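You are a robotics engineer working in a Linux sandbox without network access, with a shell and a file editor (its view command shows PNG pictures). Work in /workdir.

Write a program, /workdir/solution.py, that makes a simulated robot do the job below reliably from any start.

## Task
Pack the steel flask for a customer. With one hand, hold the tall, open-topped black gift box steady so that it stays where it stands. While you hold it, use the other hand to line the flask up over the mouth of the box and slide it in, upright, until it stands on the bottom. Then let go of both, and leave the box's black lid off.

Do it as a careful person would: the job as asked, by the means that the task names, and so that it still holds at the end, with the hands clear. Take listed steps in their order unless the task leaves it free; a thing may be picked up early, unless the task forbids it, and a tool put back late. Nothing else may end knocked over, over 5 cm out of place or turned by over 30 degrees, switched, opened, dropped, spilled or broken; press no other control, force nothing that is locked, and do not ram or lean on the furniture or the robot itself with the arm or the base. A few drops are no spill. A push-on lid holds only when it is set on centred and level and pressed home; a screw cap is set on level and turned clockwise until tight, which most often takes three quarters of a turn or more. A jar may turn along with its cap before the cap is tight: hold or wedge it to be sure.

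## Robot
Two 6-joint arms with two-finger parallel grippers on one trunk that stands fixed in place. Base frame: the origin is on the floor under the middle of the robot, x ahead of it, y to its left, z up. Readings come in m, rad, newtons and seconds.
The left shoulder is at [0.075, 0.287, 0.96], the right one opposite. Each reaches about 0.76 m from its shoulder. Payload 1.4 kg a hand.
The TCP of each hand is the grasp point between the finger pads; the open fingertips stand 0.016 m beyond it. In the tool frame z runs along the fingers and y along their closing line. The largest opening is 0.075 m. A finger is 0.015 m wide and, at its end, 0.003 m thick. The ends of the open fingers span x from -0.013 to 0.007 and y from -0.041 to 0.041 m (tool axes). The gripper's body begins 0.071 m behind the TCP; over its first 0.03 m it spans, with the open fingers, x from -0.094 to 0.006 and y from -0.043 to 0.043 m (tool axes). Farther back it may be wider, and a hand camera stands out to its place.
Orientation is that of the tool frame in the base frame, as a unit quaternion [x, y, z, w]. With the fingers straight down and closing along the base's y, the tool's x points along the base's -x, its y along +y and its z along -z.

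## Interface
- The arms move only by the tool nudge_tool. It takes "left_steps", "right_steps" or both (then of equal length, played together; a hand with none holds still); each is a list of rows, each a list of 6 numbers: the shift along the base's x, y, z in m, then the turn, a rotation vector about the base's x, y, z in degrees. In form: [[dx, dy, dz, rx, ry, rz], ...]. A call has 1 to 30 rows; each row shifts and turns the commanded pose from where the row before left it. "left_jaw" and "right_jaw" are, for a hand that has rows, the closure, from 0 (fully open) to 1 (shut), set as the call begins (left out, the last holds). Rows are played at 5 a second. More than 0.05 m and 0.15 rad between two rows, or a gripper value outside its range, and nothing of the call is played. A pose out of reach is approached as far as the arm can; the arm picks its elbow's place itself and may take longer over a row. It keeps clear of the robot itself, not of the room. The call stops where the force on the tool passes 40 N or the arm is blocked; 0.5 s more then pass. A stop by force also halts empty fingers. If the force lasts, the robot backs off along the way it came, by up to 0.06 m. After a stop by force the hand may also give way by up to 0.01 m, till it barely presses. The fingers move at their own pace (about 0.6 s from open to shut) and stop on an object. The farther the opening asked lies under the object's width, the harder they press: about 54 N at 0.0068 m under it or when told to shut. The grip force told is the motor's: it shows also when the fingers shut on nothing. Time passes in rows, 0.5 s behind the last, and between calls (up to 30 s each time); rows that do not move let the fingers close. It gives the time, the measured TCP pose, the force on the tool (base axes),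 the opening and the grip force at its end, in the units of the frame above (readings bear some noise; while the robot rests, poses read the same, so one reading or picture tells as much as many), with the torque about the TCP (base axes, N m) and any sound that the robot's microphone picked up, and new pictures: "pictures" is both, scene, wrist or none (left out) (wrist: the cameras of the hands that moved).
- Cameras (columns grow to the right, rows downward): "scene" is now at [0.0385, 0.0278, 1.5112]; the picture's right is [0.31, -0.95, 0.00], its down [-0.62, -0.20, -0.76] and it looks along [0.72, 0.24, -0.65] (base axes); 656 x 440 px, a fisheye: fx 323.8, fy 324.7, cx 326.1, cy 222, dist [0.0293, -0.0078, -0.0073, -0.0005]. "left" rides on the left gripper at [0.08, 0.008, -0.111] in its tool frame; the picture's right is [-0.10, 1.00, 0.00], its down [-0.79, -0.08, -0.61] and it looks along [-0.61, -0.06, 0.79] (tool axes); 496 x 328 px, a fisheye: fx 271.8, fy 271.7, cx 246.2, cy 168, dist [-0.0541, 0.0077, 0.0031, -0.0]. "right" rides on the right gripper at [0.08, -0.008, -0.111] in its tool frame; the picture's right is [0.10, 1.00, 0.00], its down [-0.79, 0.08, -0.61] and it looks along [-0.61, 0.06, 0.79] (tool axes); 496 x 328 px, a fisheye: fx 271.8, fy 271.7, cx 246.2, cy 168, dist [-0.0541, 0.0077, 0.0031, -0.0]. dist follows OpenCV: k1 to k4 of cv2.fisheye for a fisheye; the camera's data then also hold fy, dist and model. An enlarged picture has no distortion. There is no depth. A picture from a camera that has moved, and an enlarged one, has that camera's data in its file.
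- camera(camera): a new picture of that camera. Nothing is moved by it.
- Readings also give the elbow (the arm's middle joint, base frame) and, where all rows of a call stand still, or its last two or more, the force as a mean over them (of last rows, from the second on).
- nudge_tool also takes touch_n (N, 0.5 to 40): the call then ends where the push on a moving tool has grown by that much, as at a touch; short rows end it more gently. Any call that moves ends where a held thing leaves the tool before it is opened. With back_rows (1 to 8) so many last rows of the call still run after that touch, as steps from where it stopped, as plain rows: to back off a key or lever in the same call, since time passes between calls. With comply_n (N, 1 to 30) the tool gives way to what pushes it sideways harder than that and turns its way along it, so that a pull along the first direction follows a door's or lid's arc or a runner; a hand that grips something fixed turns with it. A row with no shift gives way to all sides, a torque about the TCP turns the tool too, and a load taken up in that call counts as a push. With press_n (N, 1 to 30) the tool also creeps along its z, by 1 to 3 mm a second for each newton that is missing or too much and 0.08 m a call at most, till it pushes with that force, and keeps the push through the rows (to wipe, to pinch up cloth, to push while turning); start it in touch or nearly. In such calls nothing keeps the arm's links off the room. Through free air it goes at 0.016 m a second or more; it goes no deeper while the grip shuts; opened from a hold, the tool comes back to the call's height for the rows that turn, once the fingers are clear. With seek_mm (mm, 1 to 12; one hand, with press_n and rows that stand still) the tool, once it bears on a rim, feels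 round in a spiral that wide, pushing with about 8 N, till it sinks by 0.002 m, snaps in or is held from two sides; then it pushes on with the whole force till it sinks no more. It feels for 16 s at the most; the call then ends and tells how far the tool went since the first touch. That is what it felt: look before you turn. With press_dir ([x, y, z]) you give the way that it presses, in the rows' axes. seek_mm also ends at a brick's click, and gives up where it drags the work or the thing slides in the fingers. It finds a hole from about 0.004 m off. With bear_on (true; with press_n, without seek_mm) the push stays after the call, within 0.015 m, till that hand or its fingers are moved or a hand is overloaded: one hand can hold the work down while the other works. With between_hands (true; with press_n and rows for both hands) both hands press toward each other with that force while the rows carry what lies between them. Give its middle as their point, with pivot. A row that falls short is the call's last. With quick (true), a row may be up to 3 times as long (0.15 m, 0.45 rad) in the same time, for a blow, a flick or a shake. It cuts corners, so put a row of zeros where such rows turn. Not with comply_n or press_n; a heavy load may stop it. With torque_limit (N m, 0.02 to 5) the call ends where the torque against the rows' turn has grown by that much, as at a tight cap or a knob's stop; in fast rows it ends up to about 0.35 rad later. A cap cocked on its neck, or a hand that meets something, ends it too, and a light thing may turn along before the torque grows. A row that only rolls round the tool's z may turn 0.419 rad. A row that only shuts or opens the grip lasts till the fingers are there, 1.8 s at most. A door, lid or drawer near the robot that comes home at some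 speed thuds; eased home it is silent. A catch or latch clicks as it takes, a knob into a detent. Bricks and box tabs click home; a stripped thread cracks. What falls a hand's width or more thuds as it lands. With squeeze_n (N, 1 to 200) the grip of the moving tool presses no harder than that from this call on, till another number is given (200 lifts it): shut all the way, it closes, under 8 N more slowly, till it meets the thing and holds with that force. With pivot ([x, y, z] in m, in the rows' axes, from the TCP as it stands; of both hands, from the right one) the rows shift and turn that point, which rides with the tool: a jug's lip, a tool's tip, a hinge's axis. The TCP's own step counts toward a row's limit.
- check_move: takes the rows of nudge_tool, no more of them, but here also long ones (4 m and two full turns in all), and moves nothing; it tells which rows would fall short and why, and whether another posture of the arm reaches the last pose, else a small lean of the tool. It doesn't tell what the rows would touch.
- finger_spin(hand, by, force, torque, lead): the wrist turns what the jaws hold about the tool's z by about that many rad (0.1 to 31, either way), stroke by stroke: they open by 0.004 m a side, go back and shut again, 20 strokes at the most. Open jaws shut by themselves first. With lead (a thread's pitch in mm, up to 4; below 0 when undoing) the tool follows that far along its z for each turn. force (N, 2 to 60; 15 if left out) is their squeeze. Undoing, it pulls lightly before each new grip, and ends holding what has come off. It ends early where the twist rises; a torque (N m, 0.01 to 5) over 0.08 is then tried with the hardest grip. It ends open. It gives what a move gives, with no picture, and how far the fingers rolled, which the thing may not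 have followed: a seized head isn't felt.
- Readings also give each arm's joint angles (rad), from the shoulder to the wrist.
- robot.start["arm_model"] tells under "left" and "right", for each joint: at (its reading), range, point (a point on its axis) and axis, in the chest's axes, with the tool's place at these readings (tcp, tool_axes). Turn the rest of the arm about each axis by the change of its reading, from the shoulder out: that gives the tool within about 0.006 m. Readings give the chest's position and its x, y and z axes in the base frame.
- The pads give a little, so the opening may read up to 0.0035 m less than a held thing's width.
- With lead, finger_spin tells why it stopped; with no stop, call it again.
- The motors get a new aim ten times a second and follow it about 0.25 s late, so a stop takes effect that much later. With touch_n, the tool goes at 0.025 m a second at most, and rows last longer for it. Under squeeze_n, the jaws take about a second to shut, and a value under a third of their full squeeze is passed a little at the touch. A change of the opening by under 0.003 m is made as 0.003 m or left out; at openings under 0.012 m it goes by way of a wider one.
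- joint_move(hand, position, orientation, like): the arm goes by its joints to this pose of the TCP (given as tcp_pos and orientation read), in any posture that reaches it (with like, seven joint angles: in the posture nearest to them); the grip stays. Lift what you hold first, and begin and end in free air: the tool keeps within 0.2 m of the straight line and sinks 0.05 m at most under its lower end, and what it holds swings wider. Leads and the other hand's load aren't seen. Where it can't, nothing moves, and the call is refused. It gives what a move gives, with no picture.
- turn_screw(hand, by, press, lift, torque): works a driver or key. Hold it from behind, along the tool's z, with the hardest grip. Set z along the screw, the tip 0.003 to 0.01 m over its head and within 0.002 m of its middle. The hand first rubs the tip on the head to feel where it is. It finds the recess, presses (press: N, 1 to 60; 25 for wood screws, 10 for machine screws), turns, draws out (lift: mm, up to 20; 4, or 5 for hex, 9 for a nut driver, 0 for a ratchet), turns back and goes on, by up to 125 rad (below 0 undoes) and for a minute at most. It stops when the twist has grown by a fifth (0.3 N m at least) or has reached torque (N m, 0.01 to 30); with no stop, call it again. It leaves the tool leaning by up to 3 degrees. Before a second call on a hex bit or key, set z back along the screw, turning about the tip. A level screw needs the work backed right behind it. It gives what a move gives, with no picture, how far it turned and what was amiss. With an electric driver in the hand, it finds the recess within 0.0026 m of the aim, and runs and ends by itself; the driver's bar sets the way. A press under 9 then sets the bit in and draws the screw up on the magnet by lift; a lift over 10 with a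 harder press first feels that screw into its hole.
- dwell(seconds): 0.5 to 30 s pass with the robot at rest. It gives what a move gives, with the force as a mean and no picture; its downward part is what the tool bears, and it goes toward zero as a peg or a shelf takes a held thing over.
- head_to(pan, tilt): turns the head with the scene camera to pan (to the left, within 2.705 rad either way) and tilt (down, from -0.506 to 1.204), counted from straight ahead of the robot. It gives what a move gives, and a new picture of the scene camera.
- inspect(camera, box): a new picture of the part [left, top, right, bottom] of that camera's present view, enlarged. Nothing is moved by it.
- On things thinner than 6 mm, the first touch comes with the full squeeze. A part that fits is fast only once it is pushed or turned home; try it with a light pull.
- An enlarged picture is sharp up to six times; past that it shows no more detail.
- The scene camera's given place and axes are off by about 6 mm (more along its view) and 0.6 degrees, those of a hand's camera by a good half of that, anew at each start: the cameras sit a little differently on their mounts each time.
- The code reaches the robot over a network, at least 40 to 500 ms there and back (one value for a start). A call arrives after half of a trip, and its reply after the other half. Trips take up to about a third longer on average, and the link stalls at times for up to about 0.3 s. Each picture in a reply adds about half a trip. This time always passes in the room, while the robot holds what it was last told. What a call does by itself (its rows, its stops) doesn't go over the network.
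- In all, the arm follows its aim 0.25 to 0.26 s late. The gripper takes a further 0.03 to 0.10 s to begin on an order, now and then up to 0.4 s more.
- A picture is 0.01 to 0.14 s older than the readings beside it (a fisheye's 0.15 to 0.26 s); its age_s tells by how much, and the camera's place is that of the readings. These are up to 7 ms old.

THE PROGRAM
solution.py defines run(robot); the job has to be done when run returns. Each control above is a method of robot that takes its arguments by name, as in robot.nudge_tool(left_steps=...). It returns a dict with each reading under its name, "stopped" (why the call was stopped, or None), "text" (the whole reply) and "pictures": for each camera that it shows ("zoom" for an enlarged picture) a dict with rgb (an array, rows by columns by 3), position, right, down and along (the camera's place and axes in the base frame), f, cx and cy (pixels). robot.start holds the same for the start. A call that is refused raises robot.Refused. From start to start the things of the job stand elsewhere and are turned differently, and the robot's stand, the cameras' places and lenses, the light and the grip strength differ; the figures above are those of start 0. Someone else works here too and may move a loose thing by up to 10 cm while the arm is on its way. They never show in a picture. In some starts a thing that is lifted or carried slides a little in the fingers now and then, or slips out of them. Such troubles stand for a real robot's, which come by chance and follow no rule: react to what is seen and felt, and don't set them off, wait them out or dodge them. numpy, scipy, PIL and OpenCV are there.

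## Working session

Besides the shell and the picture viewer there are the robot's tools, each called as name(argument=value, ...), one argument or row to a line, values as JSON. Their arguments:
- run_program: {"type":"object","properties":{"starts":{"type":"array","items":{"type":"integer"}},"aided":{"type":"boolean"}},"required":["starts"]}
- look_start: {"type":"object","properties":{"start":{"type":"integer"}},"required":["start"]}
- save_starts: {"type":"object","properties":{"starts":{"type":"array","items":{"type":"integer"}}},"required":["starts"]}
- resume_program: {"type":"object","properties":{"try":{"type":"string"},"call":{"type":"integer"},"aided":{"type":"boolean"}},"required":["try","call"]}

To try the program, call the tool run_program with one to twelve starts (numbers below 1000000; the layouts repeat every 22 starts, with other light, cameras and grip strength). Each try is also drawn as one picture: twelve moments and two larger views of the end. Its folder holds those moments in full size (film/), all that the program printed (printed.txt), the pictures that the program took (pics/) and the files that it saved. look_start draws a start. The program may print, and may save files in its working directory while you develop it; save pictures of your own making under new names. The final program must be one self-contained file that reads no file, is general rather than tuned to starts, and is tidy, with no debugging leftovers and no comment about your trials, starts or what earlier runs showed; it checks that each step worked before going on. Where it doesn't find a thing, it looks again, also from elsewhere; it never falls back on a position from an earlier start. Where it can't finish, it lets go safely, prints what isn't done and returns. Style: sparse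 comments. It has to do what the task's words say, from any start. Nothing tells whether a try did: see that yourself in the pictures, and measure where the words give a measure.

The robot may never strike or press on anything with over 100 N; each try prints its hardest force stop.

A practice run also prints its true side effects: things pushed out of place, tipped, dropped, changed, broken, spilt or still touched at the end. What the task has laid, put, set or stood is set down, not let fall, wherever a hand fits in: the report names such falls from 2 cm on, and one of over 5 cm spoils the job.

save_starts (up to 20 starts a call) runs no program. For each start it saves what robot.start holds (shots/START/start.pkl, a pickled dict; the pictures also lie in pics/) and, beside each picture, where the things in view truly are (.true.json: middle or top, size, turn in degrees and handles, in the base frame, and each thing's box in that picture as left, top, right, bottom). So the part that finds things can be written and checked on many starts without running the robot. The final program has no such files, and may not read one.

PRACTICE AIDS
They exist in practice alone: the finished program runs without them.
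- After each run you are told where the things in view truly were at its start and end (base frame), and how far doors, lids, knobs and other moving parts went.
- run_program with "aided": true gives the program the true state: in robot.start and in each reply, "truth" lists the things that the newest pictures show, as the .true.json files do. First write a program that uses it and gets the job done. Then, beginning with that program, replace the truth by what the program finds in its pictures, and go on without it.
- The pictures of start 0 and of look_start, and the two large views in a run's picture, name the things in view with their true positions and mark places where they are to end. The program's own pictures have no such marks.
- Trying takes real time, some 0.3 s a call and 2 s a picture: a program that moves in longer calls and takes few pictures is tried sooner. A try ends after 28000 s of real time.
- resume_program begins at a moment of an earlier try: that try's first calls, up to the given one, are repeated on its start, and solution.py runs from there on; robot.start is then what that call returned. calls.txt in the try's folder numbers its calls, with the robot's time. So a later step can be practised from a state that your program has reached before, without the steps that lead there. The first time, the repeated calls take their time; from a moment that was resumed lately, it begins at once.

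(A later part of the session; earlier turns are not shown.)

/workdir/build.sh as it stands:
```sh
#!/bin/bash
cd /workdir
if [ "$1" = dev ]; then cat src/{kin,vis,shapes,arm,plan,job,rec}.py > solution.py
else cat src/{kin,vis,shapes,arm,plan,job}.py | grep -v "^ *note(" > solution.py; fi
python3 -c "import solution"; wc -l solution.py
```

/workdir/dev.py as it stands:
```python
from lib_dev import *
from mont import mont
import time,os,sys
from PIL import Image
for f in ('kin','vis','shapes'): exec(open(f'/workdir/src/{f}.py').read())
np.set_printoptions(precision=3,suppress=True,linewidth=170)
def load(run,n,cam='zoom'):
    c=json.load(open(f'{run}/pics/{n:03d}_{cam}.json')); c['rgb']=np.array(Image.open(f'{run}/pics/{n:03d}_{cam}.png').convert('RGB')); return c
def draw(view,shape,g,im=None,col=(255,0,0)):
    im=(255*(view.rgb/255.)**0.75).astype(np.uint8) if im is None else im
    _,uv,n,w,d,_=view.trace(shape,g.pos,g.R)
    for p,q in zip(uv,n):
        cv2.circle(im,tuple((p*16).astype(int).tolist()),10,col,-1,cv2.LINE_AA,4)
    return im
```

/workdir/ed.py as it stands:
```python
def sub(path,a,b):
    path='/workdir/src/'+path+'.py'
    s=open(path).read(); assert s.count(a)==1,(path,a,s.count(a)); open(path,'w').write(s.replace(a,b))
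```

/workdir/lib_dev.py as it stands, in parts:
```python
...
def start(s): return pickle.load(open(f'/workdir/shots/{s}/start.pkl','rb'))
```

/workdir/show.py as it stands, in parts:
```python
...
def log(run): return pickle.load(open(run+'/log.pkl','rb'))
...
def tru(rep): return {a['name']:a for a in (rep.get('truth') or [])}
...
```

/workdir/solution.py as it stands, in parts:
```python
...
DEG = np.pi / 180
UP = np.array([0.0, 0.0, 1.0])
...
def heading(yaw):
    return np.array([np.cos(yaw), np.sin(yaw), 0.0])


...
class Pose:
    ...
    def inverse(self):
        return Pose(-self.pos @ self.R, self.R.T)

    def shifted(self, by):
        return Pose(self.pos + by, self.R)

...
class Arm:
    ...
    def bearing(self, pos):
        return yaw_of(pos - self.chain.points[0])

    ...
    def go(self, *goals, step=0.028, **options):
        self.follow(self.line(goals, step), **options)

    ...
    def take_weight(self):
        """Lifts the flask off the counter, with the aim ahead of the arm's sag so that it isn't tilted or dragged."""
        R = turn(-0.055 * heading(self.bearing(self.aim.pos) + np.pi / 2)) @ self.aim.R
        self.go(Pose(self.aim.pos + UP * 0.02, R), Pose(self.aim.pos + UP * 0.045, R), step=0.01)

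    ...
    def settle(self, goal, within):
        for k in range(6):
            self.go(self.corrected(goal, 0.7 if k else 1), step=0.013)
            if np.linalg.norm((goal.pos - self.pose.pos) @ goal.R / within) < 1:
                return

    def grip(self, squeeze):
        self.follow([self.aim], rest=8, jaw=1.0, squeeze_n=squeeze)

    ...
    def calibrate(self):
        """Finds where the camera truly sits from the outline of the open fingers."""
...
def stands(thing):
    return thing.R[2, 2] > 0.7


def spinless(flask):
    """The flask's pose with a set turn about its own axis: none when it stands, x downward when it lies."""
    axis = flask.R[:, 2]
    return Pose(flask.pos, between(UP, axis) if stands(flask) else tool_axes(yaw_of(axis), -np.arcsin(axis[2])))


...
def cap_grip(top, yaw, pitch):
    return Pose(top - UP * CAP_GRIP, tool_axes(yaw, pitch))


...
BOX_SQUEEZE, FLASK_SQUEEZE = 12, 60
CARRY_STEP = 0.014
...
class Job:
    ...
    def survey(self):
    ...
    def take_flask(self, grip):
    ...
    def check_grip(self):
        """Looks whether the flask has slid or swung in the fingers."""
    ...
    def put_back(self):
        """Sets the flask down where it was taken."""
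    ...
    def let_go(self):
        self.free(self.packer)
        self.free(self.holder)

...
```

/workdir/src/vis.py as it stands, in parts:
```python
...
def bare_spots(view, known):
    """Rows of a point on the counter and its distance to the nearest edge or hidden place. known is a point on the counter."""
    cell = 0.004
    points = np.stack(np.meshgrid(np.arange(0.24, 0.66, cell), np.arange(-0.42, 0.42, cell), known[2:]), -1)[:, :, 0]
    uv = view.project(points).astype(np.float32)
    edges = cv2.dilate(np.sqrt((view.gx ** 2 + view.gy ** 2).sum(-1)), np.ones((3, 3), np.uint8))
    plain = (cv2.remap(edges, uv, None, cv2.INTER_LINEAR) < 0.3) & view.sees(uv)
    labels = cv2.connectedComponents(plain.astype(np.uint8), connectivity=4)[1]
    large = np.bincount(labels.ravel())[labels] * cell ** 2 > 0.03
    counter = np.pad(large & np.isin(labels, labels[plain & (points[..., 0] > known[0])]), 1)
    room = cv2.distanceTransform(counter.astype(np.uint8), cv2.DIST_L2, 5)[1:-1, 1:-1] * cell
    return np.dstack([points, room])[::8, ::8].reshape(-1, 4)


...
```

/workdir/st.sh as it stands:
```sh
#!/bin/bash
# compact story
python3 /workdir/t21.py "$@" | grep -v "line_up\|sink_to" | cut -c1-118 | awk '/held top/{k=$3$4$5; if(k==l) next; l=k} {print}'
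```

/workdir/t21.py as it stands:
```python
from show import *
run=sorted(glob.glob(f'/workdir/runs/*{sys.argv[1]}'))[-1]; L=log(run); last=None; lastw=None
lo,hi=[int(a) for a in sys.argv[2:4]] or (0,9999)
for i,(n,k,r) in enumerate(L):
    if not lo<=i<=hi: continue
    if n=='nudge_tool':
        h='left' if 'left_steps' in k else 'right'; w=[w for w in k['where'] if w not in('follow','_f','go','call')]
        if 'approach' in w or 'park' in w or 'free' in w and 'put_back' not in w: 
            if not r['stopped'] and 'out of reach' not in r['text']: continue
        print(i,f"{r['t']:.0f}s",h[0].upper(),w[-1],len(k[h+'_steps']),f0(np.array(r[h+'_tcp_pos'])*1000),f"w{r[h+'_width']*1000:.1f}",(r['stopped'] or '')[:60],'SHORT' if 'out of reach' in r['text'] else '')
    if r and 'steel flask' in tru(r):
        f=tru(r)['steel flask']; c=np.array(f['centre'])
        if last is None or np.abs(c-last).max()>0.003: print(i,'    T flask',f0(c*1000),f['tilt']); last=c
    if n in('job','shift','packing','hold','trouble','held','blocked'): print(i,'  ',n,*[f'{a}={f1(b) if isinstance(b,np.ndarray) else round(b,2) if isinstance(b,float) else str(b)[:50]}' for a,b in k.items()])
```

View /workdir/pics/m.png

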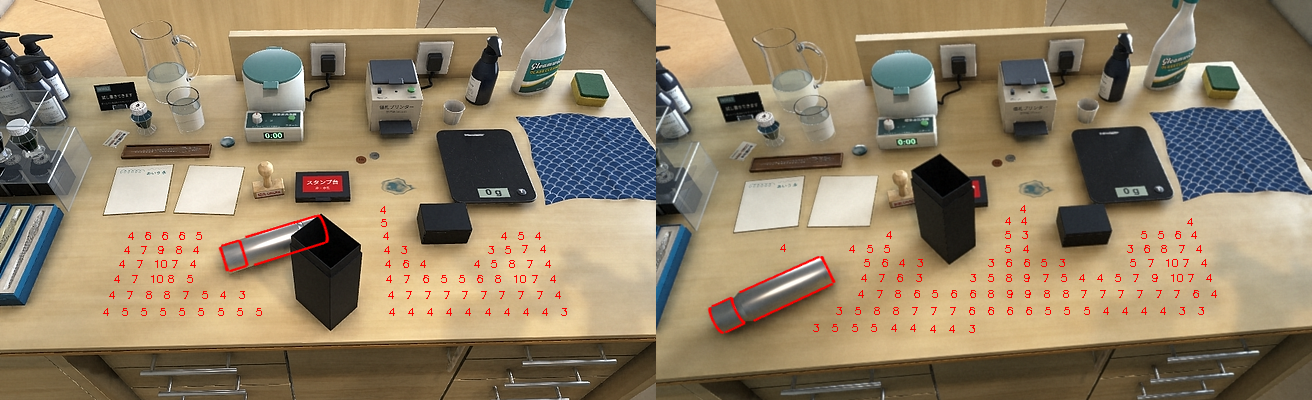

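```bash
cd /workdir && python3 - <<'E'
from ed import *
sub('vis','(points[..., 0] > known[0])','(points[..., 0] > min(known[0], 0.5))')
E
for r in 227 238 240; do ./st.sh 018_start$r | grep -A7 "set_down 1[0-9]\|set_down [89] " | grep -v job | cut -c1-60 | paste -s -d'|' | sed 's/  */ /g' | cut -c1-700; done
cat > src/h_move.py <<'E'

_survey, _find = Job.survey, Job.find
def _s(self):
    self.n = getattr(self, 'n', 0) + 1
    _survey(self)
    rng = np.random.default_rng(int(abs(self.rig.robot.start['pictures']['scene']['f']) * 1e3) + self.n)
    d = heading(rng.uniform(0, 2 * np.pi)) * rng.uniform(0.03, 0.1)
    if self.n == 1: self.box = self.box.shifted(d); print('box off', (d * 1000).round())
    if self.n == 2 or self.n == 1 and np.linalg.norm(d) < 0.055:
        d = heading(rng.uniform(0, 2 * np.pi)) * rng.uniform(0.03, 0.1); self.flask = self.flask.shifted(d); print('flask off', (d * 1000).round())
def _fi(self, outlook, shape, *a):
    if shape is flask_outline and outlook[1] == self.rig.look and self.n >= 2: return None
    g = _find(self, outlook, shape, *a)
    if shape is flask_outline and self.n >= 2: print('wrist find', g and ((g.pos * 1000).round(), round(g.support, 2)))
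    return g
Job.survey, Job.find = _s, _fi
E
./build.sh dev && cat src/h_move.py >> solution.py
```

```text
160 182s R set_down 10 [435 -163 932] w47.4 |160 T flask [439 -162 898] 1|162 184s R set_down 3 [439 -162 931] w47.4 |162 T flask [442 -160 898] 1|164 185s R set_down 3 [438 -162 931] w47.4 |166 187s R open 5 [436 -163 926] w53.6 |187 hold skew=0.0 pitch=8.0 depth=0.03
157 178s L set_down 8 [394 87 822] w48.0 |157 T flask [373 61 824] 89|159 180s L set_down 3 [394 86 820] w48.0 |161 181s L set_down 3 [394 86 817] w48.0 |161 T flask [374 61 820] 90|163 182s L set_down 3 [395 86 816] w48.0 |165 184s L set_down 3 [395 86 817] w48.0 |167 186s L open 5 [394 87 815] w55.0 |--|243 290s L set_down 11 [502 31 908] w47.7 |243 T flask [497 29 888] 0|245 291s L set_down 3 [503 30 908] w47.7 |247 293s L set_down 3 [504 29 908] w47.7 |247 T flask [501 26 888] 1|249 294s L set_down 3 [505 30 908] w47.7 |251 296s L open 5 [504 30 903] w54.8 
151 161s L set_down 10 [445 20 938] w47.4 |151 T flask [446 24 898] 0|153 162s L set_down 3 [446 18 938] w47.4 |155 164s L set_down 3 [446 18 939] w47.4 |157 166s L open 5 [445 19 934] w53.4 |178 hold skew=0.0 pitch=16.0 depth=0.03|197 205s R grip 9 [358 -130 945] w63.2 
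1490 solution.py
```

run_program(
  starts=[243,246,251,255],
  aided=true,
)

```text
start 243: the program ran to its end; ended at 284 s after 170 calls; force stops 0; side effects: none; picture: runs/019_start243/film.png
truly, at the start (base frame, m): tall gift box middle [0.566, 0.037, 0.896], turned 52.0 degrees; steel flask middle [0.523, 0.228, 0.901], turned -114.0 degrees; tall gift box inside top [0.566, 0.037, 0.81], turned 52.0 degrees; black box lid middle [0.592, -0.159, 0.83], turned -84.0 degrees; souvenir stamp middle [0.667, 0.185, 0.847], turned -74.0 degrees; ink pad lid middle [0.68, 0.076, 0.823], turned to -0.0 degrees (shut 0.0, open 120.0); writing board middle [0.664, 0.306, 0.809], turned -88.0 degrees; ink pad middle [0.683, 0.076, 0.814], turned -84.0 degrees
truly, at the end (base frame, m): tall gift box middle [0.562, 0.034, 0.896], turned 50.0 degrees; steel flask middle [0.57, 0.04, 0.903], turned -133.0 degrees; glass pen middle [0.471, 0.588, 0.837], turned -84.0 degrees; pen box middle [0.471, 0.588, 0.825], turned -84.0 degrees; ink bottle cap middle [0.655, 0.631, 0.954], turned -74.0 degrees; pen box lid middle [0.471, 0.588, 0.819], turned -84.0 degrees; glass pen middle [0.47, 0.633, 0.837], turned -84.0 degrees; pen box middle [0.468, 0.633, 0.825], turned -84.0 degrees; pen box lid middle [0.468, 0.633, 0.819], turned -84.0 degrees; ink bottle middle [0.655, 0.631, 0.925], turned -74.0 degrees; nib guard middle [0.543, 0.641, 0.84], turned -84.0 degrees; ink bottle cap middle [0.639, 0.691, 0.954], turned -56.0 degrees; price card middle [0.64, 0.724, 1.01], turned -87.0 degrees; glass pen middle [0.464, 0.678, 0.837], turned -84.0 degrees; card holder middle [0.642, 0.724, 1.0], turned -87.0 degrees; pen box middle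 [0.466, 0.678, 0.825], turned -84.0 degrees
truly, parts that move: ink pad lid turns from 0 (shut) to 120 (open) degrees: -0 at the start, -0 to -0 on the way, -0 at the end; parcel scale tare button slides from 0 (shut) to 2 (open) mm: -0 at the start, -0 to -0 on the way, -0 at the end; printer power switch slides from 0 (shut) to 10 (open) mm: 0 at the start, 0 to 0 on the way, 0 at the end; bath start key slides from 0 (shut) to 3 (open) mm: -0 at the start, -0 to -0 on the way, -0 at the end; bath timer dial turns from 0 (shut) to 180 (open) degrees: 0 at the start, 0 to 0 on the way, 0 at the end; print key slides from 0 (shut) to 3 (open) mm: -0 at the start, -0 to -0 on the way, -0 at the end; bath lid turns from 0 (shut) to 105 (open) degrees: -0 at the start, -0 to -0 on the way, -0 at the end
box off [-66.  45.   0.]
Trouble: a thing isn't where it was
wrist find None
wrist find None
wrist find (array([ 531.,  253., 1008.]), 0.39)
flask off [96. 18.  0.]
Trouble: a thing isn't where it was
wrist find None
wrist find None
wrist find (array([ 531.,  253., 1009.]), 0.4)
The flask stands in the box.

start 246: the program ran to its end; ended at 273 s after 132 calls; force stops 0; side effects: none; picture: runs/019_start246/film.png
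truly, at the start (base frame, m): tall gift box middle [0.586, 0.007, 0.896], turned -139.0 degrees; steel flask middle [0.388, 0.106, 0.901], turned 136.0 degrees; black box lid middle [0.596, -0.174, 0.83], turned -85.0 degrees; souvenir stamp middle [0.676, 0.17, 0.847], turned -75.0 degrees; ink pad lid middle [0.688, 0.06, 0.824], turned to -0.0 degrees (shut 0.0, open 120.0); ink pad middle [0.691, 0.06, 0.814], turned -85.0 degrees; writing board middle [0.676, 0.29, 0.809], turned -89.0 degrees
truly, at the end (base frame, m): tall gift box middle [0.585, 0.004, 0.896], turned -139.0 degrees; steel flask middle [0.593, 0.014, 0.903], turned 133.0 degrees; glass pen middle [0.488, 0.576, 0.838], turned -85.0 degrees; pen box middle [0.488, 0.576, 0.826], turned -85.0 degrees; pen box lid middle [0.488, 0.576, 0.819], turned -85.0 degrees; glass pen middle [0.488, 0.621, 0.838], turned -85.0 degrees; ink bottle cap middle [0.672, 0.616, 0.955], turned -75.0 degrees; pen box middle [0.486, 0.621, 0.826], turned -85.0 degrees; pen box lid middle [0.486, 0.621, 0.819], turned -85.0 degrees; nib guard middle [0.56, 0.627, 0.84], turned -85.0 degrees; price card middle [0.659, 0.709, 1.01], turned -88.0 degrees; glass pen middle [0.483, 0.666, 0.838], turned -85.0 degrees; ink bottle cap middle [0.658, 0.676, 0.955], turned -57.0 degrees; ink bottle middle [0.672, 0.616, 0.925], turned -75.0 degrees; card holder middle [0.661, 0.709, 1.001], turned -88.0 degrees; pen box middle [0.485, 0.666, 0.826], turned -85.0 degrees
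truly, parts that move: ink pad lid turns from 0 (shut) to 120 (open) degrees: -0 at the start, -0 to -0 on the way, -0 at the end; parcel scale tare button slides from 0 (shut) to 2 (open) mm: -0 at the start, -0 to -0 on the way, -0 at the end; printer power switch slides from 0 (shut) to 10 (open) mm: 0 at the start, 0 to 0 on the way, 0 at the end; bath start key slides from 0 (shut) to 3 (open) mm: -0 at the start, -0 to -0 on the way, -0 at the end; print key slides from 0 (shut) to 3 (open) mm: -0 at the start, -0 to -0 on the way, -0 at the end; bath timer dial turns from 0 (shut) to 180 (open) degrees: 0 at the start, 0 to 0 on the way, 0 at the end; bath lid turns from 0 (shut) to 105 (open) degrees: -0 at the start, -0 to -0 on the way, -0 at the end
box off [-66.  45.   0.]
Trouble: a thing isn't where it was
wrist find (array([388., 103., 991.]), 0.42)
flask off [96. 18.  0.]
Trouble: a thing isn't where it was
wrist find (array([388., 104., 991.]), 0.42)
The flask stands in the box.

start 251: the program ran to its end; ended at 351 s after 190 calls; force stops 0; side effects: none; picture: runs/019_start251/film.png
truly, at the start (base frame, m): tall gift box middle [0.422, -0.143, 0.891], turned -120.0 degrees; steel flask middle [0.452, 0.191, 0.896], turned -25.0 degrees; tall gift box inside top [0.422, -0.143, 0.805], turned -120.0 degrees; parcel scale tare button middle [0.575, -0.425, 0.822], slid to -0.0 (shut 0.0, open 0.002); black box lid middle [0.507, -0.25, 0.824], turned -94.0 degrees; souvenir stamp middle [0.639, 0.077, 0.842], turned -84.0 degrees; ink pad lid middle [0.634, -0.033, 0.818], turned to -0.0 degrees (shut 0.0, open 120.0); ink pad middle [0.637, -0.033, 0.809], turned -94.0 degrees
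truly, at the end (base frame, m): tall gift box middle [0.422, -0.143, 0.891], turned -120.0 degrees; steel flask middle [0.643, 0.173, 0.829], turned -97.0 degrees; glass pen middle [0.515, 0.507, 0.832], turned -94.0 degrees; pen box middle [0.515, 0.507, 0.82], turned -94.0 degrees; glass pen middle [0.522, 0.552, 0.832], turned -94.0 degrees; pen box lid middle [0.515, 0.507, 0.813], turned -94.0 degrees; black box lid middle [0.507, -0.25, 0.824], turned -94.0 degrees; pen box middle [0.52, 0.552, 0.82], turned -94.0 degrees; ink bottle cap middle [0.704, 0.518, 0.949], turned -84.0 degrees; pen box lid middle [0.52, 0.552, 0.813], turned -94.0 degrees; price card middle [0.705, 0.612, 1.005], turned -97.0 degrees; glass pen middle [0.524, 0.597, 0.832], turned -94.0 degrees; ink bottle cap middle [0.699, 0.58, 0.949], turned -66.0 degrees; card holder middle [0.707, 0.612, 0.995], turned -97.0 degrees; nib guard middle [0.595, 0.547, 0.835], turned -94.0 degrees; pen box middle [0.526, 0.597, 0.82], turned -94.0 degrees
truly, parts that move: parcel scale tare button slides from 0 (shut) to 2 (open) mm: -0 at the start, -0 to -0 on the way, -0 at the end; ink pad lid turns from 0 (shut) to 120 (open) degrees: -0 at the start, -0 to -0 on the way, -0 at the end; printer power switch slides from 0 (shut) to 10 (open) mm: 0 at the start, 0 to 0 on the way, 0 at the end; print key slides from 0 (shut) to 3 (open) mm: -0 at the start, -0 to -0 on the way, -0 at the end; bath timer dial turns from 0 (shut) to 180 (open) degrees: 0 at the start, 0 to 0 on the way, 0 at the end
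box off [-66.  45.   0.]
Trouble: a thing isn't where it was
wrist find (array([453., 193., 982.]), 0.55)
flask off [96. 18.  0.]
Trouble: a thing isn't where it was
wrist find (array([452., 192., 982.]), 0.53)
Trouble: stopped in row 6 (left hand): the held thing left the tool; the commanded pose is now the measured one
wrist find (array([ 392., -150.,  994.]), 0.38)
Trouble: no hand can get at the flask
wrist find (array([ 392., -151.,  994.]), 0.37)
Trouble: a thing isn't where it was
wrist find (array([ 392., -150.,  995.]), 0.38)
Trouble: a thing isn't where it was
wrist find (array([ 392., -150.,  994.]), 0.38)
Trouble: no hand can get at the flask
Not done: the flask isn't packed.

start 255: the program ran to its end; ended at 288 s after 154 calls; force stops 0; side effects: none; picture: runs/019_start255/film.png
truly, at the start (base frame, m): tall gift box middle [0.494, -0.066, 0.897], turned 64.0 degrees; steel flask middle [0.335, 0.12, 0.902], turned 36.0 degrees; tall gift box inside top [0.494, -0.066, 0.811], turned 64.0 degrees; black box lid middle [0.508, -0.255, 0.83], turned -90.0 degrees; souvenir stamp middle [0.62, 0.079, 0.848], turned -80.0 degrees; writing board middle [0.631, 0.199, 0.81], turned -94.0 degrees; ink pad lid middle [0.622, -0.031, 0.824], turned to -0.0 degrees (shut 0.0, open 120.0); ink pad middle [0.625, -0.031, 0.815], turned -90.0 degrees; writing board middle [0.638, 0.344, 0.81], turned -87.0 degrees; pen box middle [0.472, 0.501, 0.826], turned -90.0 degrees; glass pen middle [0.472, 0.501, 0.838], turned -90.0 degrees; parcel scale tare button middle [0.585, -0.426, 0.828], slid to -0.0 (shut 0.0, open 0.002); pen box lid middle [0.472, 0.501, 0.819], turned -90.0 degrees
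truly, at the end (base frame, m): tall gift box middle [0.495, -0.066, 0.897], turned 64.0 degrees; steel flask middle [0.495, -0.062, 0.904], turned 46.0 degrees; glass pen middle [0.472, 0.501, 0.838], turned -90.0 degrees; ink bottle cap middle [0.659, 0.524, 0.955], turned -80.0 degrees; pen box middle [0.472, 0.501, 0.826], turned -90.0 degrees; glass pen middle [0.476, 0.547, 0.838], turned -90.0 degrees; price card middle [0.655, 0.618, 1.011], turned -93.0 degrees; pen box lid middle [0.472, 0.501, 0.819], turned -90.0 degrees; ink bottle cap middle [0.651, 0.585, 0.955], turned -62.0 degrees; pen box middle [0.474, 0.547, 0.826], turned -90.0 degrees; card holder middle [0.657, 0.618, 1.001], turned -93.0 degrees; pen box lid middle [0.474, 0.547, 0.819], turned -90.0 degrees; glass pen middle [0.475, 0.592, 0.838], turned -90.0 degrees; nib guard middle [0.549, 0.546, 0.841], turned -90.0 degrees; ink bottle middle [0.659, 0.524, 0.925], turned -80.0 degrees; price card middle [0.594, 0.611, 0.893], turned -90.0 degrees
truly, parts that move: ink pad lid turns from 0 (shut) to 120 (open) degrees: -0 at the start, -0 to -0 on the way, -0 at the end; parcel scale tare button slides from 0 (shut) to 2 (open) mm: -0 at the start, -0 to -0 on the way, -0 at the end; bath start key slides from 0 (shut) to 3 (open) mm: -0 at the start, -0 to -0 on the way, -0 at the end; printer power switch slides from 0 (shut) to 10 (open) mm: 0 at the start, 0 to 0 on the way, 0 at the end; print key slides from 0 (shut) to 3 (open) mm: -0 at the start, -0 to -0 on the way, -0 at the end; bath timer dial turns from 0 (shut) to 180 (open) degrees: 0 at the start, 0 to 0 on the way, 0 at the end; printer lid turns from 0 (shut) to 105 (open) degrees: -0 at the start, -0 to -0 on the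 way, -0 at the end; bath lid turns from 0 (shut) to 105 (open) degrees: -0 at the start, -0 to -0 on the way, -0 at the end
box off [-66.  45.   0.]
Trouble: a thing isn't where it was
wrist find None
wrist find None
wrist find (array([333., 112., 982.]), 0.6)
flask off [96. 18.  0.]
Trouble: a thing isn't where it was
wrist find None
wrist find None
wrist find (array([333., 113., 983.]), 0.6)
The flask stands in the box.
```

```bash
cd /workdir; cat > src/h_deep.py <<'E'

def _work(self):
    for n in range(7):
        try:
            if n == 0 or lost:
                self.let_go()
                if not self.packer.calibrated: self.packer.calibrate()
                self.survey()
                arm = self.packer
                g = cap_grip(-UP * 0.05, arm.bearing(self.flask.pos), 10 * DEG)
                self.take_flask(g)
            else:
                arm.settle(down, 0.003); arm.grip(FLASK_SQUEEZE); arm.held = held; arm.take_weight(); self.check_grip()
            lost = False
            down = spinless(self.picked) * g; held = down.inverse() * self.picked
            arm.go(arm.aim.shifted(UP * 0.17), step=CARRY_STEP); self.check_grip()
            self.put_back()
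        except Trouble as e:
            print(n, str(e)[:50]); lost = True
            if 'sight' in str(e) or not stands(self.flask): break
    return False
Job.work = _work
E
./build.sh dev && cat src/h_deep.py >> solution.py
```

```text
1490 solution.py
```

run_program(
  starts=[220,229,230,122],
  aided=true,
)

```text
start 220: the program ran to its end; ended at 248 s after 126 calls; force stops 0; side effects: none; picture: runs/020_start220/film.png
truly, at the start (base frame, m): tall gift box middle [0.618, -0.17, 0.881], turned -99.0 degrees; steel flask middle [0.429, 0.184, 0.886], turned -168.0 degrees; tall gift box inside top [0.618, -0.17, 0.795], turned -99.0 degrees; black box lid middle [0.546, -0.276, 0.815], turned -97.0 degrees; parcel scale tare button middle [0.604, -0.454, 0.812], slid to -0.0 (shut 0.0, open 0.002); ink pad lid middle [0.684, -0.065, 0.808], turned to -0.0 degrees (shut 0.0, open 120.0); souvenir stamp middle [0.694, 0.044, 0.832], turned -87.0 degrees; ink pad middle [0.687, -0.066, 0.799], turned -97.0 degrees
truly, at the end (base frame, m): tall gift box middle [0.618, -0.17, 0.881], turned -99.0 degrees; steel flask middle [0.427, 0.19, 0.886], turned -168.0 degrees; tall gift box inside top [0.618, -0.17, 0.795], turned -99.0 degrees; glass pen middle [0.593, 0.48, 0.822], turned -97.0 degrees; pen box middle [0.593, 0.48, 0.81], turned -97.0 degrees; black box lid middle [0.546, -0.276, 0.815], turned -97.0 degrees; parcel scale tare button middle [0.604, -0.454, 0.812], slid to -0.0 (shut 0.0, open 0.002); pen box lid middle [0.593, 0.48, 0.804], turned -97.0 degrees; glass pen middle [0.601, 0.525, 0.822], turned -97.0 degrees; pen box middle [0.599, 0.525, 0.81], turned -97.0 degrees; pen box lid middle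 [0.599, 0.525, 0.804], turned -97.0 degrees; glass pen middle [0.606, 0.569, 0.822], turned -97.0 degrees; pen box middle [0.608, 0.569, 0.81], turned -97.0 degrees; pen box lid middle [0.608, 0.569, 0.804], turned -97.0 degrees; nib guard middle [0.674, 0.516, 0.825], turned -97.0 degrees; glass pen middle [0.606, 0.617, 0.822], turned -97.0 degrees
truly, parts that move: parcel scale tare button slides from 0 (shut) to 2 (open) mm: -0 at the start, -0 to -0 on the way, -0 at the end; ink pad lid turns from 0 (shut) to 120 (open) degrees: -0 at the start, -0 to -0 on the way, -0 at the end
5 stopped in row 6 (left hand): the held thing left 
Not done: the flask isn't packed.

start 229: the program ran to its end; ended at 149 s after 84 calls; force stops 0; side effects: none; picture: runs/020_start229/film.png
truly, at the start (base frame, m): tall gift box middle [0.422, -0.143, 0.883], turned -120.0 degrees; steel flask middle [0.453, 0.191, 0.888], turned -25.0 degrees; tall gift box inside top [0.422, -0.143, 0.796], turned -120.0 degrees; parcel scale tare button middle [0.575, -0.425, 0.814], slid to -0.0 (shut 0.0, open 0.002); black box lid middle [0.507, -0.25, 0.816], turned -94.0 degrees; souvenir stamp middle [0.639, 0.077, 0.834], turned -84.0 degrees; ink pad lid middle [0.634, -0.033, 0.81], turned to -0.0 degrees (shut 0.0, open 120.0); ink pad middle [0.637, -0.033, 0.801], turned -94.0 degrees
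truly, at the end (base frame, m): tall gift box middle [0.422, -0.143, 0.883], turned -120.0 degrees; steel flask middle [0.482, 0.385, 0.819], turned 55.0 degrees; glass pen middle [0.516, 0.507, 0.824], turned -94.0 degrees; pen box middle [0.516, 0.507, 0.812], turned -94.0 degrees; glass pen middle [0.522, 0.552, 0.824], turned -94.0 degrees; pen box lid middle [0.516, 0.507, 0.805], turned -94.0 degrees; ink bottle cap middle [0.704, 0.518, 0.941], turned -84.0 degrees; pen box middle [0.52, 0.552, 0.812], turned -94.0 degrees; price card middle [0.705, 0.612, 0.996], turned -97.0 degrees; black box lid middle [0.507, -0.25, 0.816], turned -94.0 degrees; pen box lid middle [0.52, 0.552, 0.805], turned -94.0 degrees; glass pen middle [0.524, 0.597, 0.824], turned -94.0 degrees; card holder middle [0.707, 0.612, 0.987], turned -97.0 degrees; ink bottle cap middle [0.699, 0.58, 0.941], turned -66.0 degrees; nib guard middle [0.595, 0.547, 0.826], turned -94.0 degrees; pen box middle [0.526, 0.597, 0.812], turned -94.0 degrees
truly, parts that move: parcel scale tare button slides from 0 (shut) to 2 (open) mm: -0 at the start, -0 to -0 on the way, -0 at the end; ink pad lid turns from 0 (shut) to 120 (open) degrees: -0 at the start, -0 to -0 on the way, -0 at the end; bath timer dial turns from 0 (shut) to 180 (open) degrees: 0 at the start, 0 to 0 on the way, 0 at the end
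3 stopped in row 11 (left hand): the held thing left
4 a place is out of the left arm's reach
Not done: the flask isn't packed.

start 230: the program ran to its end; ended at 210 s after 114 calls; force stops 0; side effects: none; picture: runs/020_start230/film.png
truly, at the start (base frame, m): tall gift box middle [0.405, -0.056, 0.885], turned -40.0 degrees; steel flask middle [0.421, 0.213, 0.89], turned 69.0 degrees; black box lid middle [0.555, -0.271, 0.819], turned -88.0 degrees; souvenir stamp middle [0.652, 0.068, 0.836], turned -78.0 degrees; writing board middle [0.658, 0.188, 0.798], turned -92.0 degrees; ink pad lid middle [0.659, -0.042, 0.813], turned to -0.0 degrees (shut 0.0, open 120.0); ink pad middle [0.662, -0.042, 0.803], turned -88.0 degrees; pen box middle [0.484, 0.482, 0.815], turned -88.0 degrees; glass pen middle [0.484, 0.482, 0.827], turned -88.0 degrees; pen box lid middle [0.484, 0.482, 0.808], turned -88.0 degrees; writing board middle [0.657, 0.333, 0.798], turned -85.0 degrees
truly, at the end (base frame, m): tall gift box middle [0.405, -0.056, 0.885], turned -40.0 degrees; steel flask middle [0.541, 0.183, 0.823], turned 75.0 degrees; glass pen middle [0.484, 0.482, 0.827], turned -88.0 degrees; pen box middle [0.484, 0.482, 0.815], turned -88.0 degrees; ink bottle cap middle [0.67, 0.514, 0.944], turned -78.0 degrees; glass pen middle [0.486, 0.528, 0.827], turned -88.0 degrees; price card middle [0.662, 0.607, 0.999], turned -91.0 degrees; pen box lid middle [0.484, 0.482, 0.808], turned -88.0 degrees; pen box middle [0.484, 0.528, 0.815], turned -88.0 degrees; card holder middle [0.664, 0.607, 0.99], turned -91.0 degrees; ink bottle cap middle [0.659, 0.574, 0.944], turned -60.0 degrees; glass pen middle [0.483, 0.573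, 0.827], turned -88.0 degrees; pen box lid middle [0.484, 0.528, 0.808], turned -88.0 degrees; nib guard middle [0.559, 0.531, 0.829], turned -88.0 degrees; price card middle [0.601, 0.597, 0.882], turned -88.0 degrees; pen box middle [0.485, 0.573, 0.815], turned -88.0 degrees
truly, parts that move: ink pad lid turns from 0 (shut) to 120 (open) degrees: -0 at the start, -0 to -0 on the way, -0 at the end; parcel scale tare button slides from 0 (shut) to 2 (open) mm: -0 at the start, -0 to -0 on the way, -0 at the end
5 stopped in row 15 (left hand): the held thing left
6 a place is out of the left arm's reach
Not done: the flask isn't packed.

start 122: the program ran to its end; ended at 266 s after 161 calls; force stops 0; side effects: none; picture: runs/020_start122/film.png
truly, at the start (base frame, m): tall gift box middle [0.411, -0.296, 0.893], turned 177.0 degrees; steel flask middle [0.528, 0.136, 0.898], turned -83.0 degrees; tall gift box inside top [0.411, -0.296, 0.807], turned 177.0 degrees; black box lid middle [0.539, -0.341, 0.826], turned -95.0 degrees
truly, at the end (base frame, m): tall gift box middle [0.411, -0.296, 0.893], turned 177.0 degrees; steel flask middle [0.534, 0.132, 0.898], turned -84.0 degrees; black box lid middle [0.539, -0.341, 0.826], turned -95.0 degrees; glass pen middle [0.562, 0.416, 0.834], turned -95.0 degrees; glass pen middle [0.57, 0.46, 0.834], turned -95.0 degrees; pen box middle [0.562, 0.416, 0.822], turned -95.0 degrees; pen box middle [0.568, 0.461, 0.822], turned -95.0 degrees; glass pen middle [0.573, 0.505, 0.834], turned -95.0 degrees; pen box lid middle [0.562, 0.416, 0.815], turned -95.0 degrees; parcel scale tare button middle [0.603, -0.517, 0.824], slid to -0.0 (shut 0.0, open 0.002); pen box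 lid middle [0.568, 0.461, 0.815], turned -95.0 degrees; pen box middle [0.575, 0.505, 0.822], turned -95.0 degrees; glass pen middle [0.571, 0.553, 0.834], turned -95.0 degrees; pen box lid middle [0.575, 0.505, 0.815], turned -95.0 degrees; price card middle [0.754, 0.517, 1.007], turned -98.0 degrees; pen box middle [0.573, 0.553, 0.822], turned -95.0 degrees
truly, parts that move: parcel scale tare button slides from 0 (shut) to 2 (open) mm: -0 at the start, -0 to -0 on the way, -0 at the end; ink pad lid turns from 0 (shut) to 120 (open) degrees: -0 at the start, -0 to -0 on the way, -0 at the end
1 stopped in row 8 (left hand): the held thing left 
4 stopped in row 9 (left hand): the held thing left 
Not done: the flask isn't packed.
```

```bash
cd /workdir && for r in 220 229 230 122; do python3 t21.py 020_start$r | grep "held top\|stopped in row.*s L\| L .*stopped" | sed 's/axis.*//; s/held top=//; s/stopped.*/LOST/' | awk '{$1=""; printf "%s;", $0}'; echo; done
```

```text
 [-64.4 -0.6 -12.5]; [-64.4 -0.6 -12.5]; [-63.2 1.4 -11.2]; [-63.2 1.4 -11.2]; [-62.4 -1.4 -11.7]; [-62.4 -1.4 -11.7]; [-66.1 1.1 -8.7]; [-66.1 1.1 -8.7]; [-64.5 -1.4 -7.7]; [-64.5 -1.4 -7.7]; [-63.4 0.1 -6.9]; 176s L _work 14 [431 184 1022] w0.0 LOST; [-63.5 -0.8 -12.6]; [-57.7 -0.3 -13.3];
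 [-65.2 -0.1 -12.1]; [-65.2 -0.1 -12.1]; [-65.3 -0.5 -9.1]; [-65.3 -0.5 -9.1]; [-62.6 0.1 -4.8]; [-62.6 0.1 -4.8]; [-64.0 0.0 -11.3]; [-64.0 0.0 -11.3]; 122s L settle 15 [459 192 986] w0.0 LOST;
 [-65.5 0.2 -11.4]; [-62.5 -0.1 -11.1]; [-65.8 0.2 -8.5]; [-65.8 0.2 -8.5]; [-67.0 -0.1 -9.9]; [-67.0 -0.1 -9.9]; [-64.8 0.3 -8.3]; [-62.8 0.1 -7.8]; [-63.1 0.5 -8.1]; [-63.1 0.5 -8.1]; [-65.2 0.1 -9.4]; [-65.2 0.1 -9.4]; 182s L settle 15 [410 212 982] w0.0 LOST;
 [-64.0 0.2 -12.3]; [-64.0 0.2 -12.3]; [-66.2 -0.1 -7.1]; 80s L _work 14 [538 132 1073] w0.0 LOST; [-66.4 1.5 -12.9]; [-62.8 0.2 -12.3]; [-67.3 -0.1 -8.8]; [-67.3 -0.1 -8.8]; [-66.9 -1.0 8.7]; 172s L _work 14 [525 137 1071] w0.0 LOST; [-62.8 -0.5 -13.4]; [-61.1 -2.3 -13.5]; [-76.4 0.4 -10.6]; [-76.4 0.4 -10.6];
```

```bash
cd /workdir; cat > t29.py <<'E'
from show import *
for run in sorted(glob.glob('/workdir/runs/'+sys.argv[1])):
    L=log(run); z=None; out=''
    for i,(n,k,r) in enumerate(L):
        if n=='packing': pk=k
        if n=='held': top=np.linalg.norm(k['top'])
        if n=='end': way=k['way']
        if n=='nudge_tool' and 'open_on_flask' in k['where'] and 'pack' in k['where']:
            out=f"p{pk['pitch']:.0f} y{pk['yaw']+pk['swing']:.0f} g{top:.0f} way{way:.0f} drop {1000*(z-zb-.007):.0f}"
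        if r and 'steel flask' in tru(r): z=tru(r)['steel flask']['centre'][2]
        if r and 'tall gift box' in tru(r): zb=tru(r)['tall gift box']['centre'][2]
    if out: print(run[14:],out)
E
python3 t29.py '01[4-9]_*' | paste - - -
```

```text
014_start220 p5 y0 g16 way-3 drop 8	014_start221 p15 y-15 g15 way-2 drop 8	014_start222 p15 y0 g14 way-1 drop 11
014_start223 p10 y-60 g16 way-4 drop 4	014_start224 p15 y-15 g14 way-3 drop 9	014_start225 p15 y0 g18 way-7 drop 6
014_start226 p15 y0 g16 way-3 drop 6	014_start228 p15 y-60 g17 way-5 drop 9	014_start229 p15 y0 g6 way-3 drop 0
014_start230 p15 y-60 g15 way-5 drop 3	014_start231 p15 y-45 g14 way-2 drop 3	015_start230 p15 y30 g9 way-6 drop 0
015_start252 p15 y15 g17 way-4 drop 7	016_start222 p15 y0 g15 way-1 drop 12	016_start223 p15 y45 g14 way-5 drop 3
016_start233 p15 y0 g13 way-3 drop 4	016_start234 p15 y0 g15 way-4 drop 3	016_start236 p15 y0 g16 way2 drop 11
017_start221 p15 y-30 g16 way-3 drop 8	017_start224 p10 y-30 g18 way-3 drop 8	017_start235 p15 y-45 g14 way-4 drop 3
017_start239 p15 y60 g13 way-4 drop 2	017_start241 p15 y-30 g16 way-4 drop 6	018_start227 p10 y60 g15 way-4 drop 6
018_start238 p15 y-45 g13 way1 drop 4	018_start240 p15 y0 g14 way-4 drop 5	019_start243 p15 y-15 g13 way-4 drop 2
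019_start246 p15 y-15 g14 way-5 drop 3	019_start255 p15 y0 g14 way-4 drop 3	
```

```bash
cd /workdir && cat build.sh && wc -l src/*.py
```

```text
#!/bin/bash
cd /workdir
if [ "$1" = dev ]; then cat src/{kin,vis,shapes,arm,plan,job,rec}.py > solution.py
else cat src/{kin,vis,shapes,arm,plan,job}.py | grep -v "^ *note(" > solution.py; fi
python3 -c "import solution"; wc -l solution.py
  202 src/arm.py
   27 src/exp1.py
   17 src/exp2.py
   43 src/exp_base.py
   22 src/h_deep.py
   11 src/h_drop.py
   16 src/h_move.py
  512 src/job.py
  117 src/kin.py
  230 src/plan.py
   48 src/rec.py
  129 src/shapes.py
  252 src/vis.py
 1626 total
```

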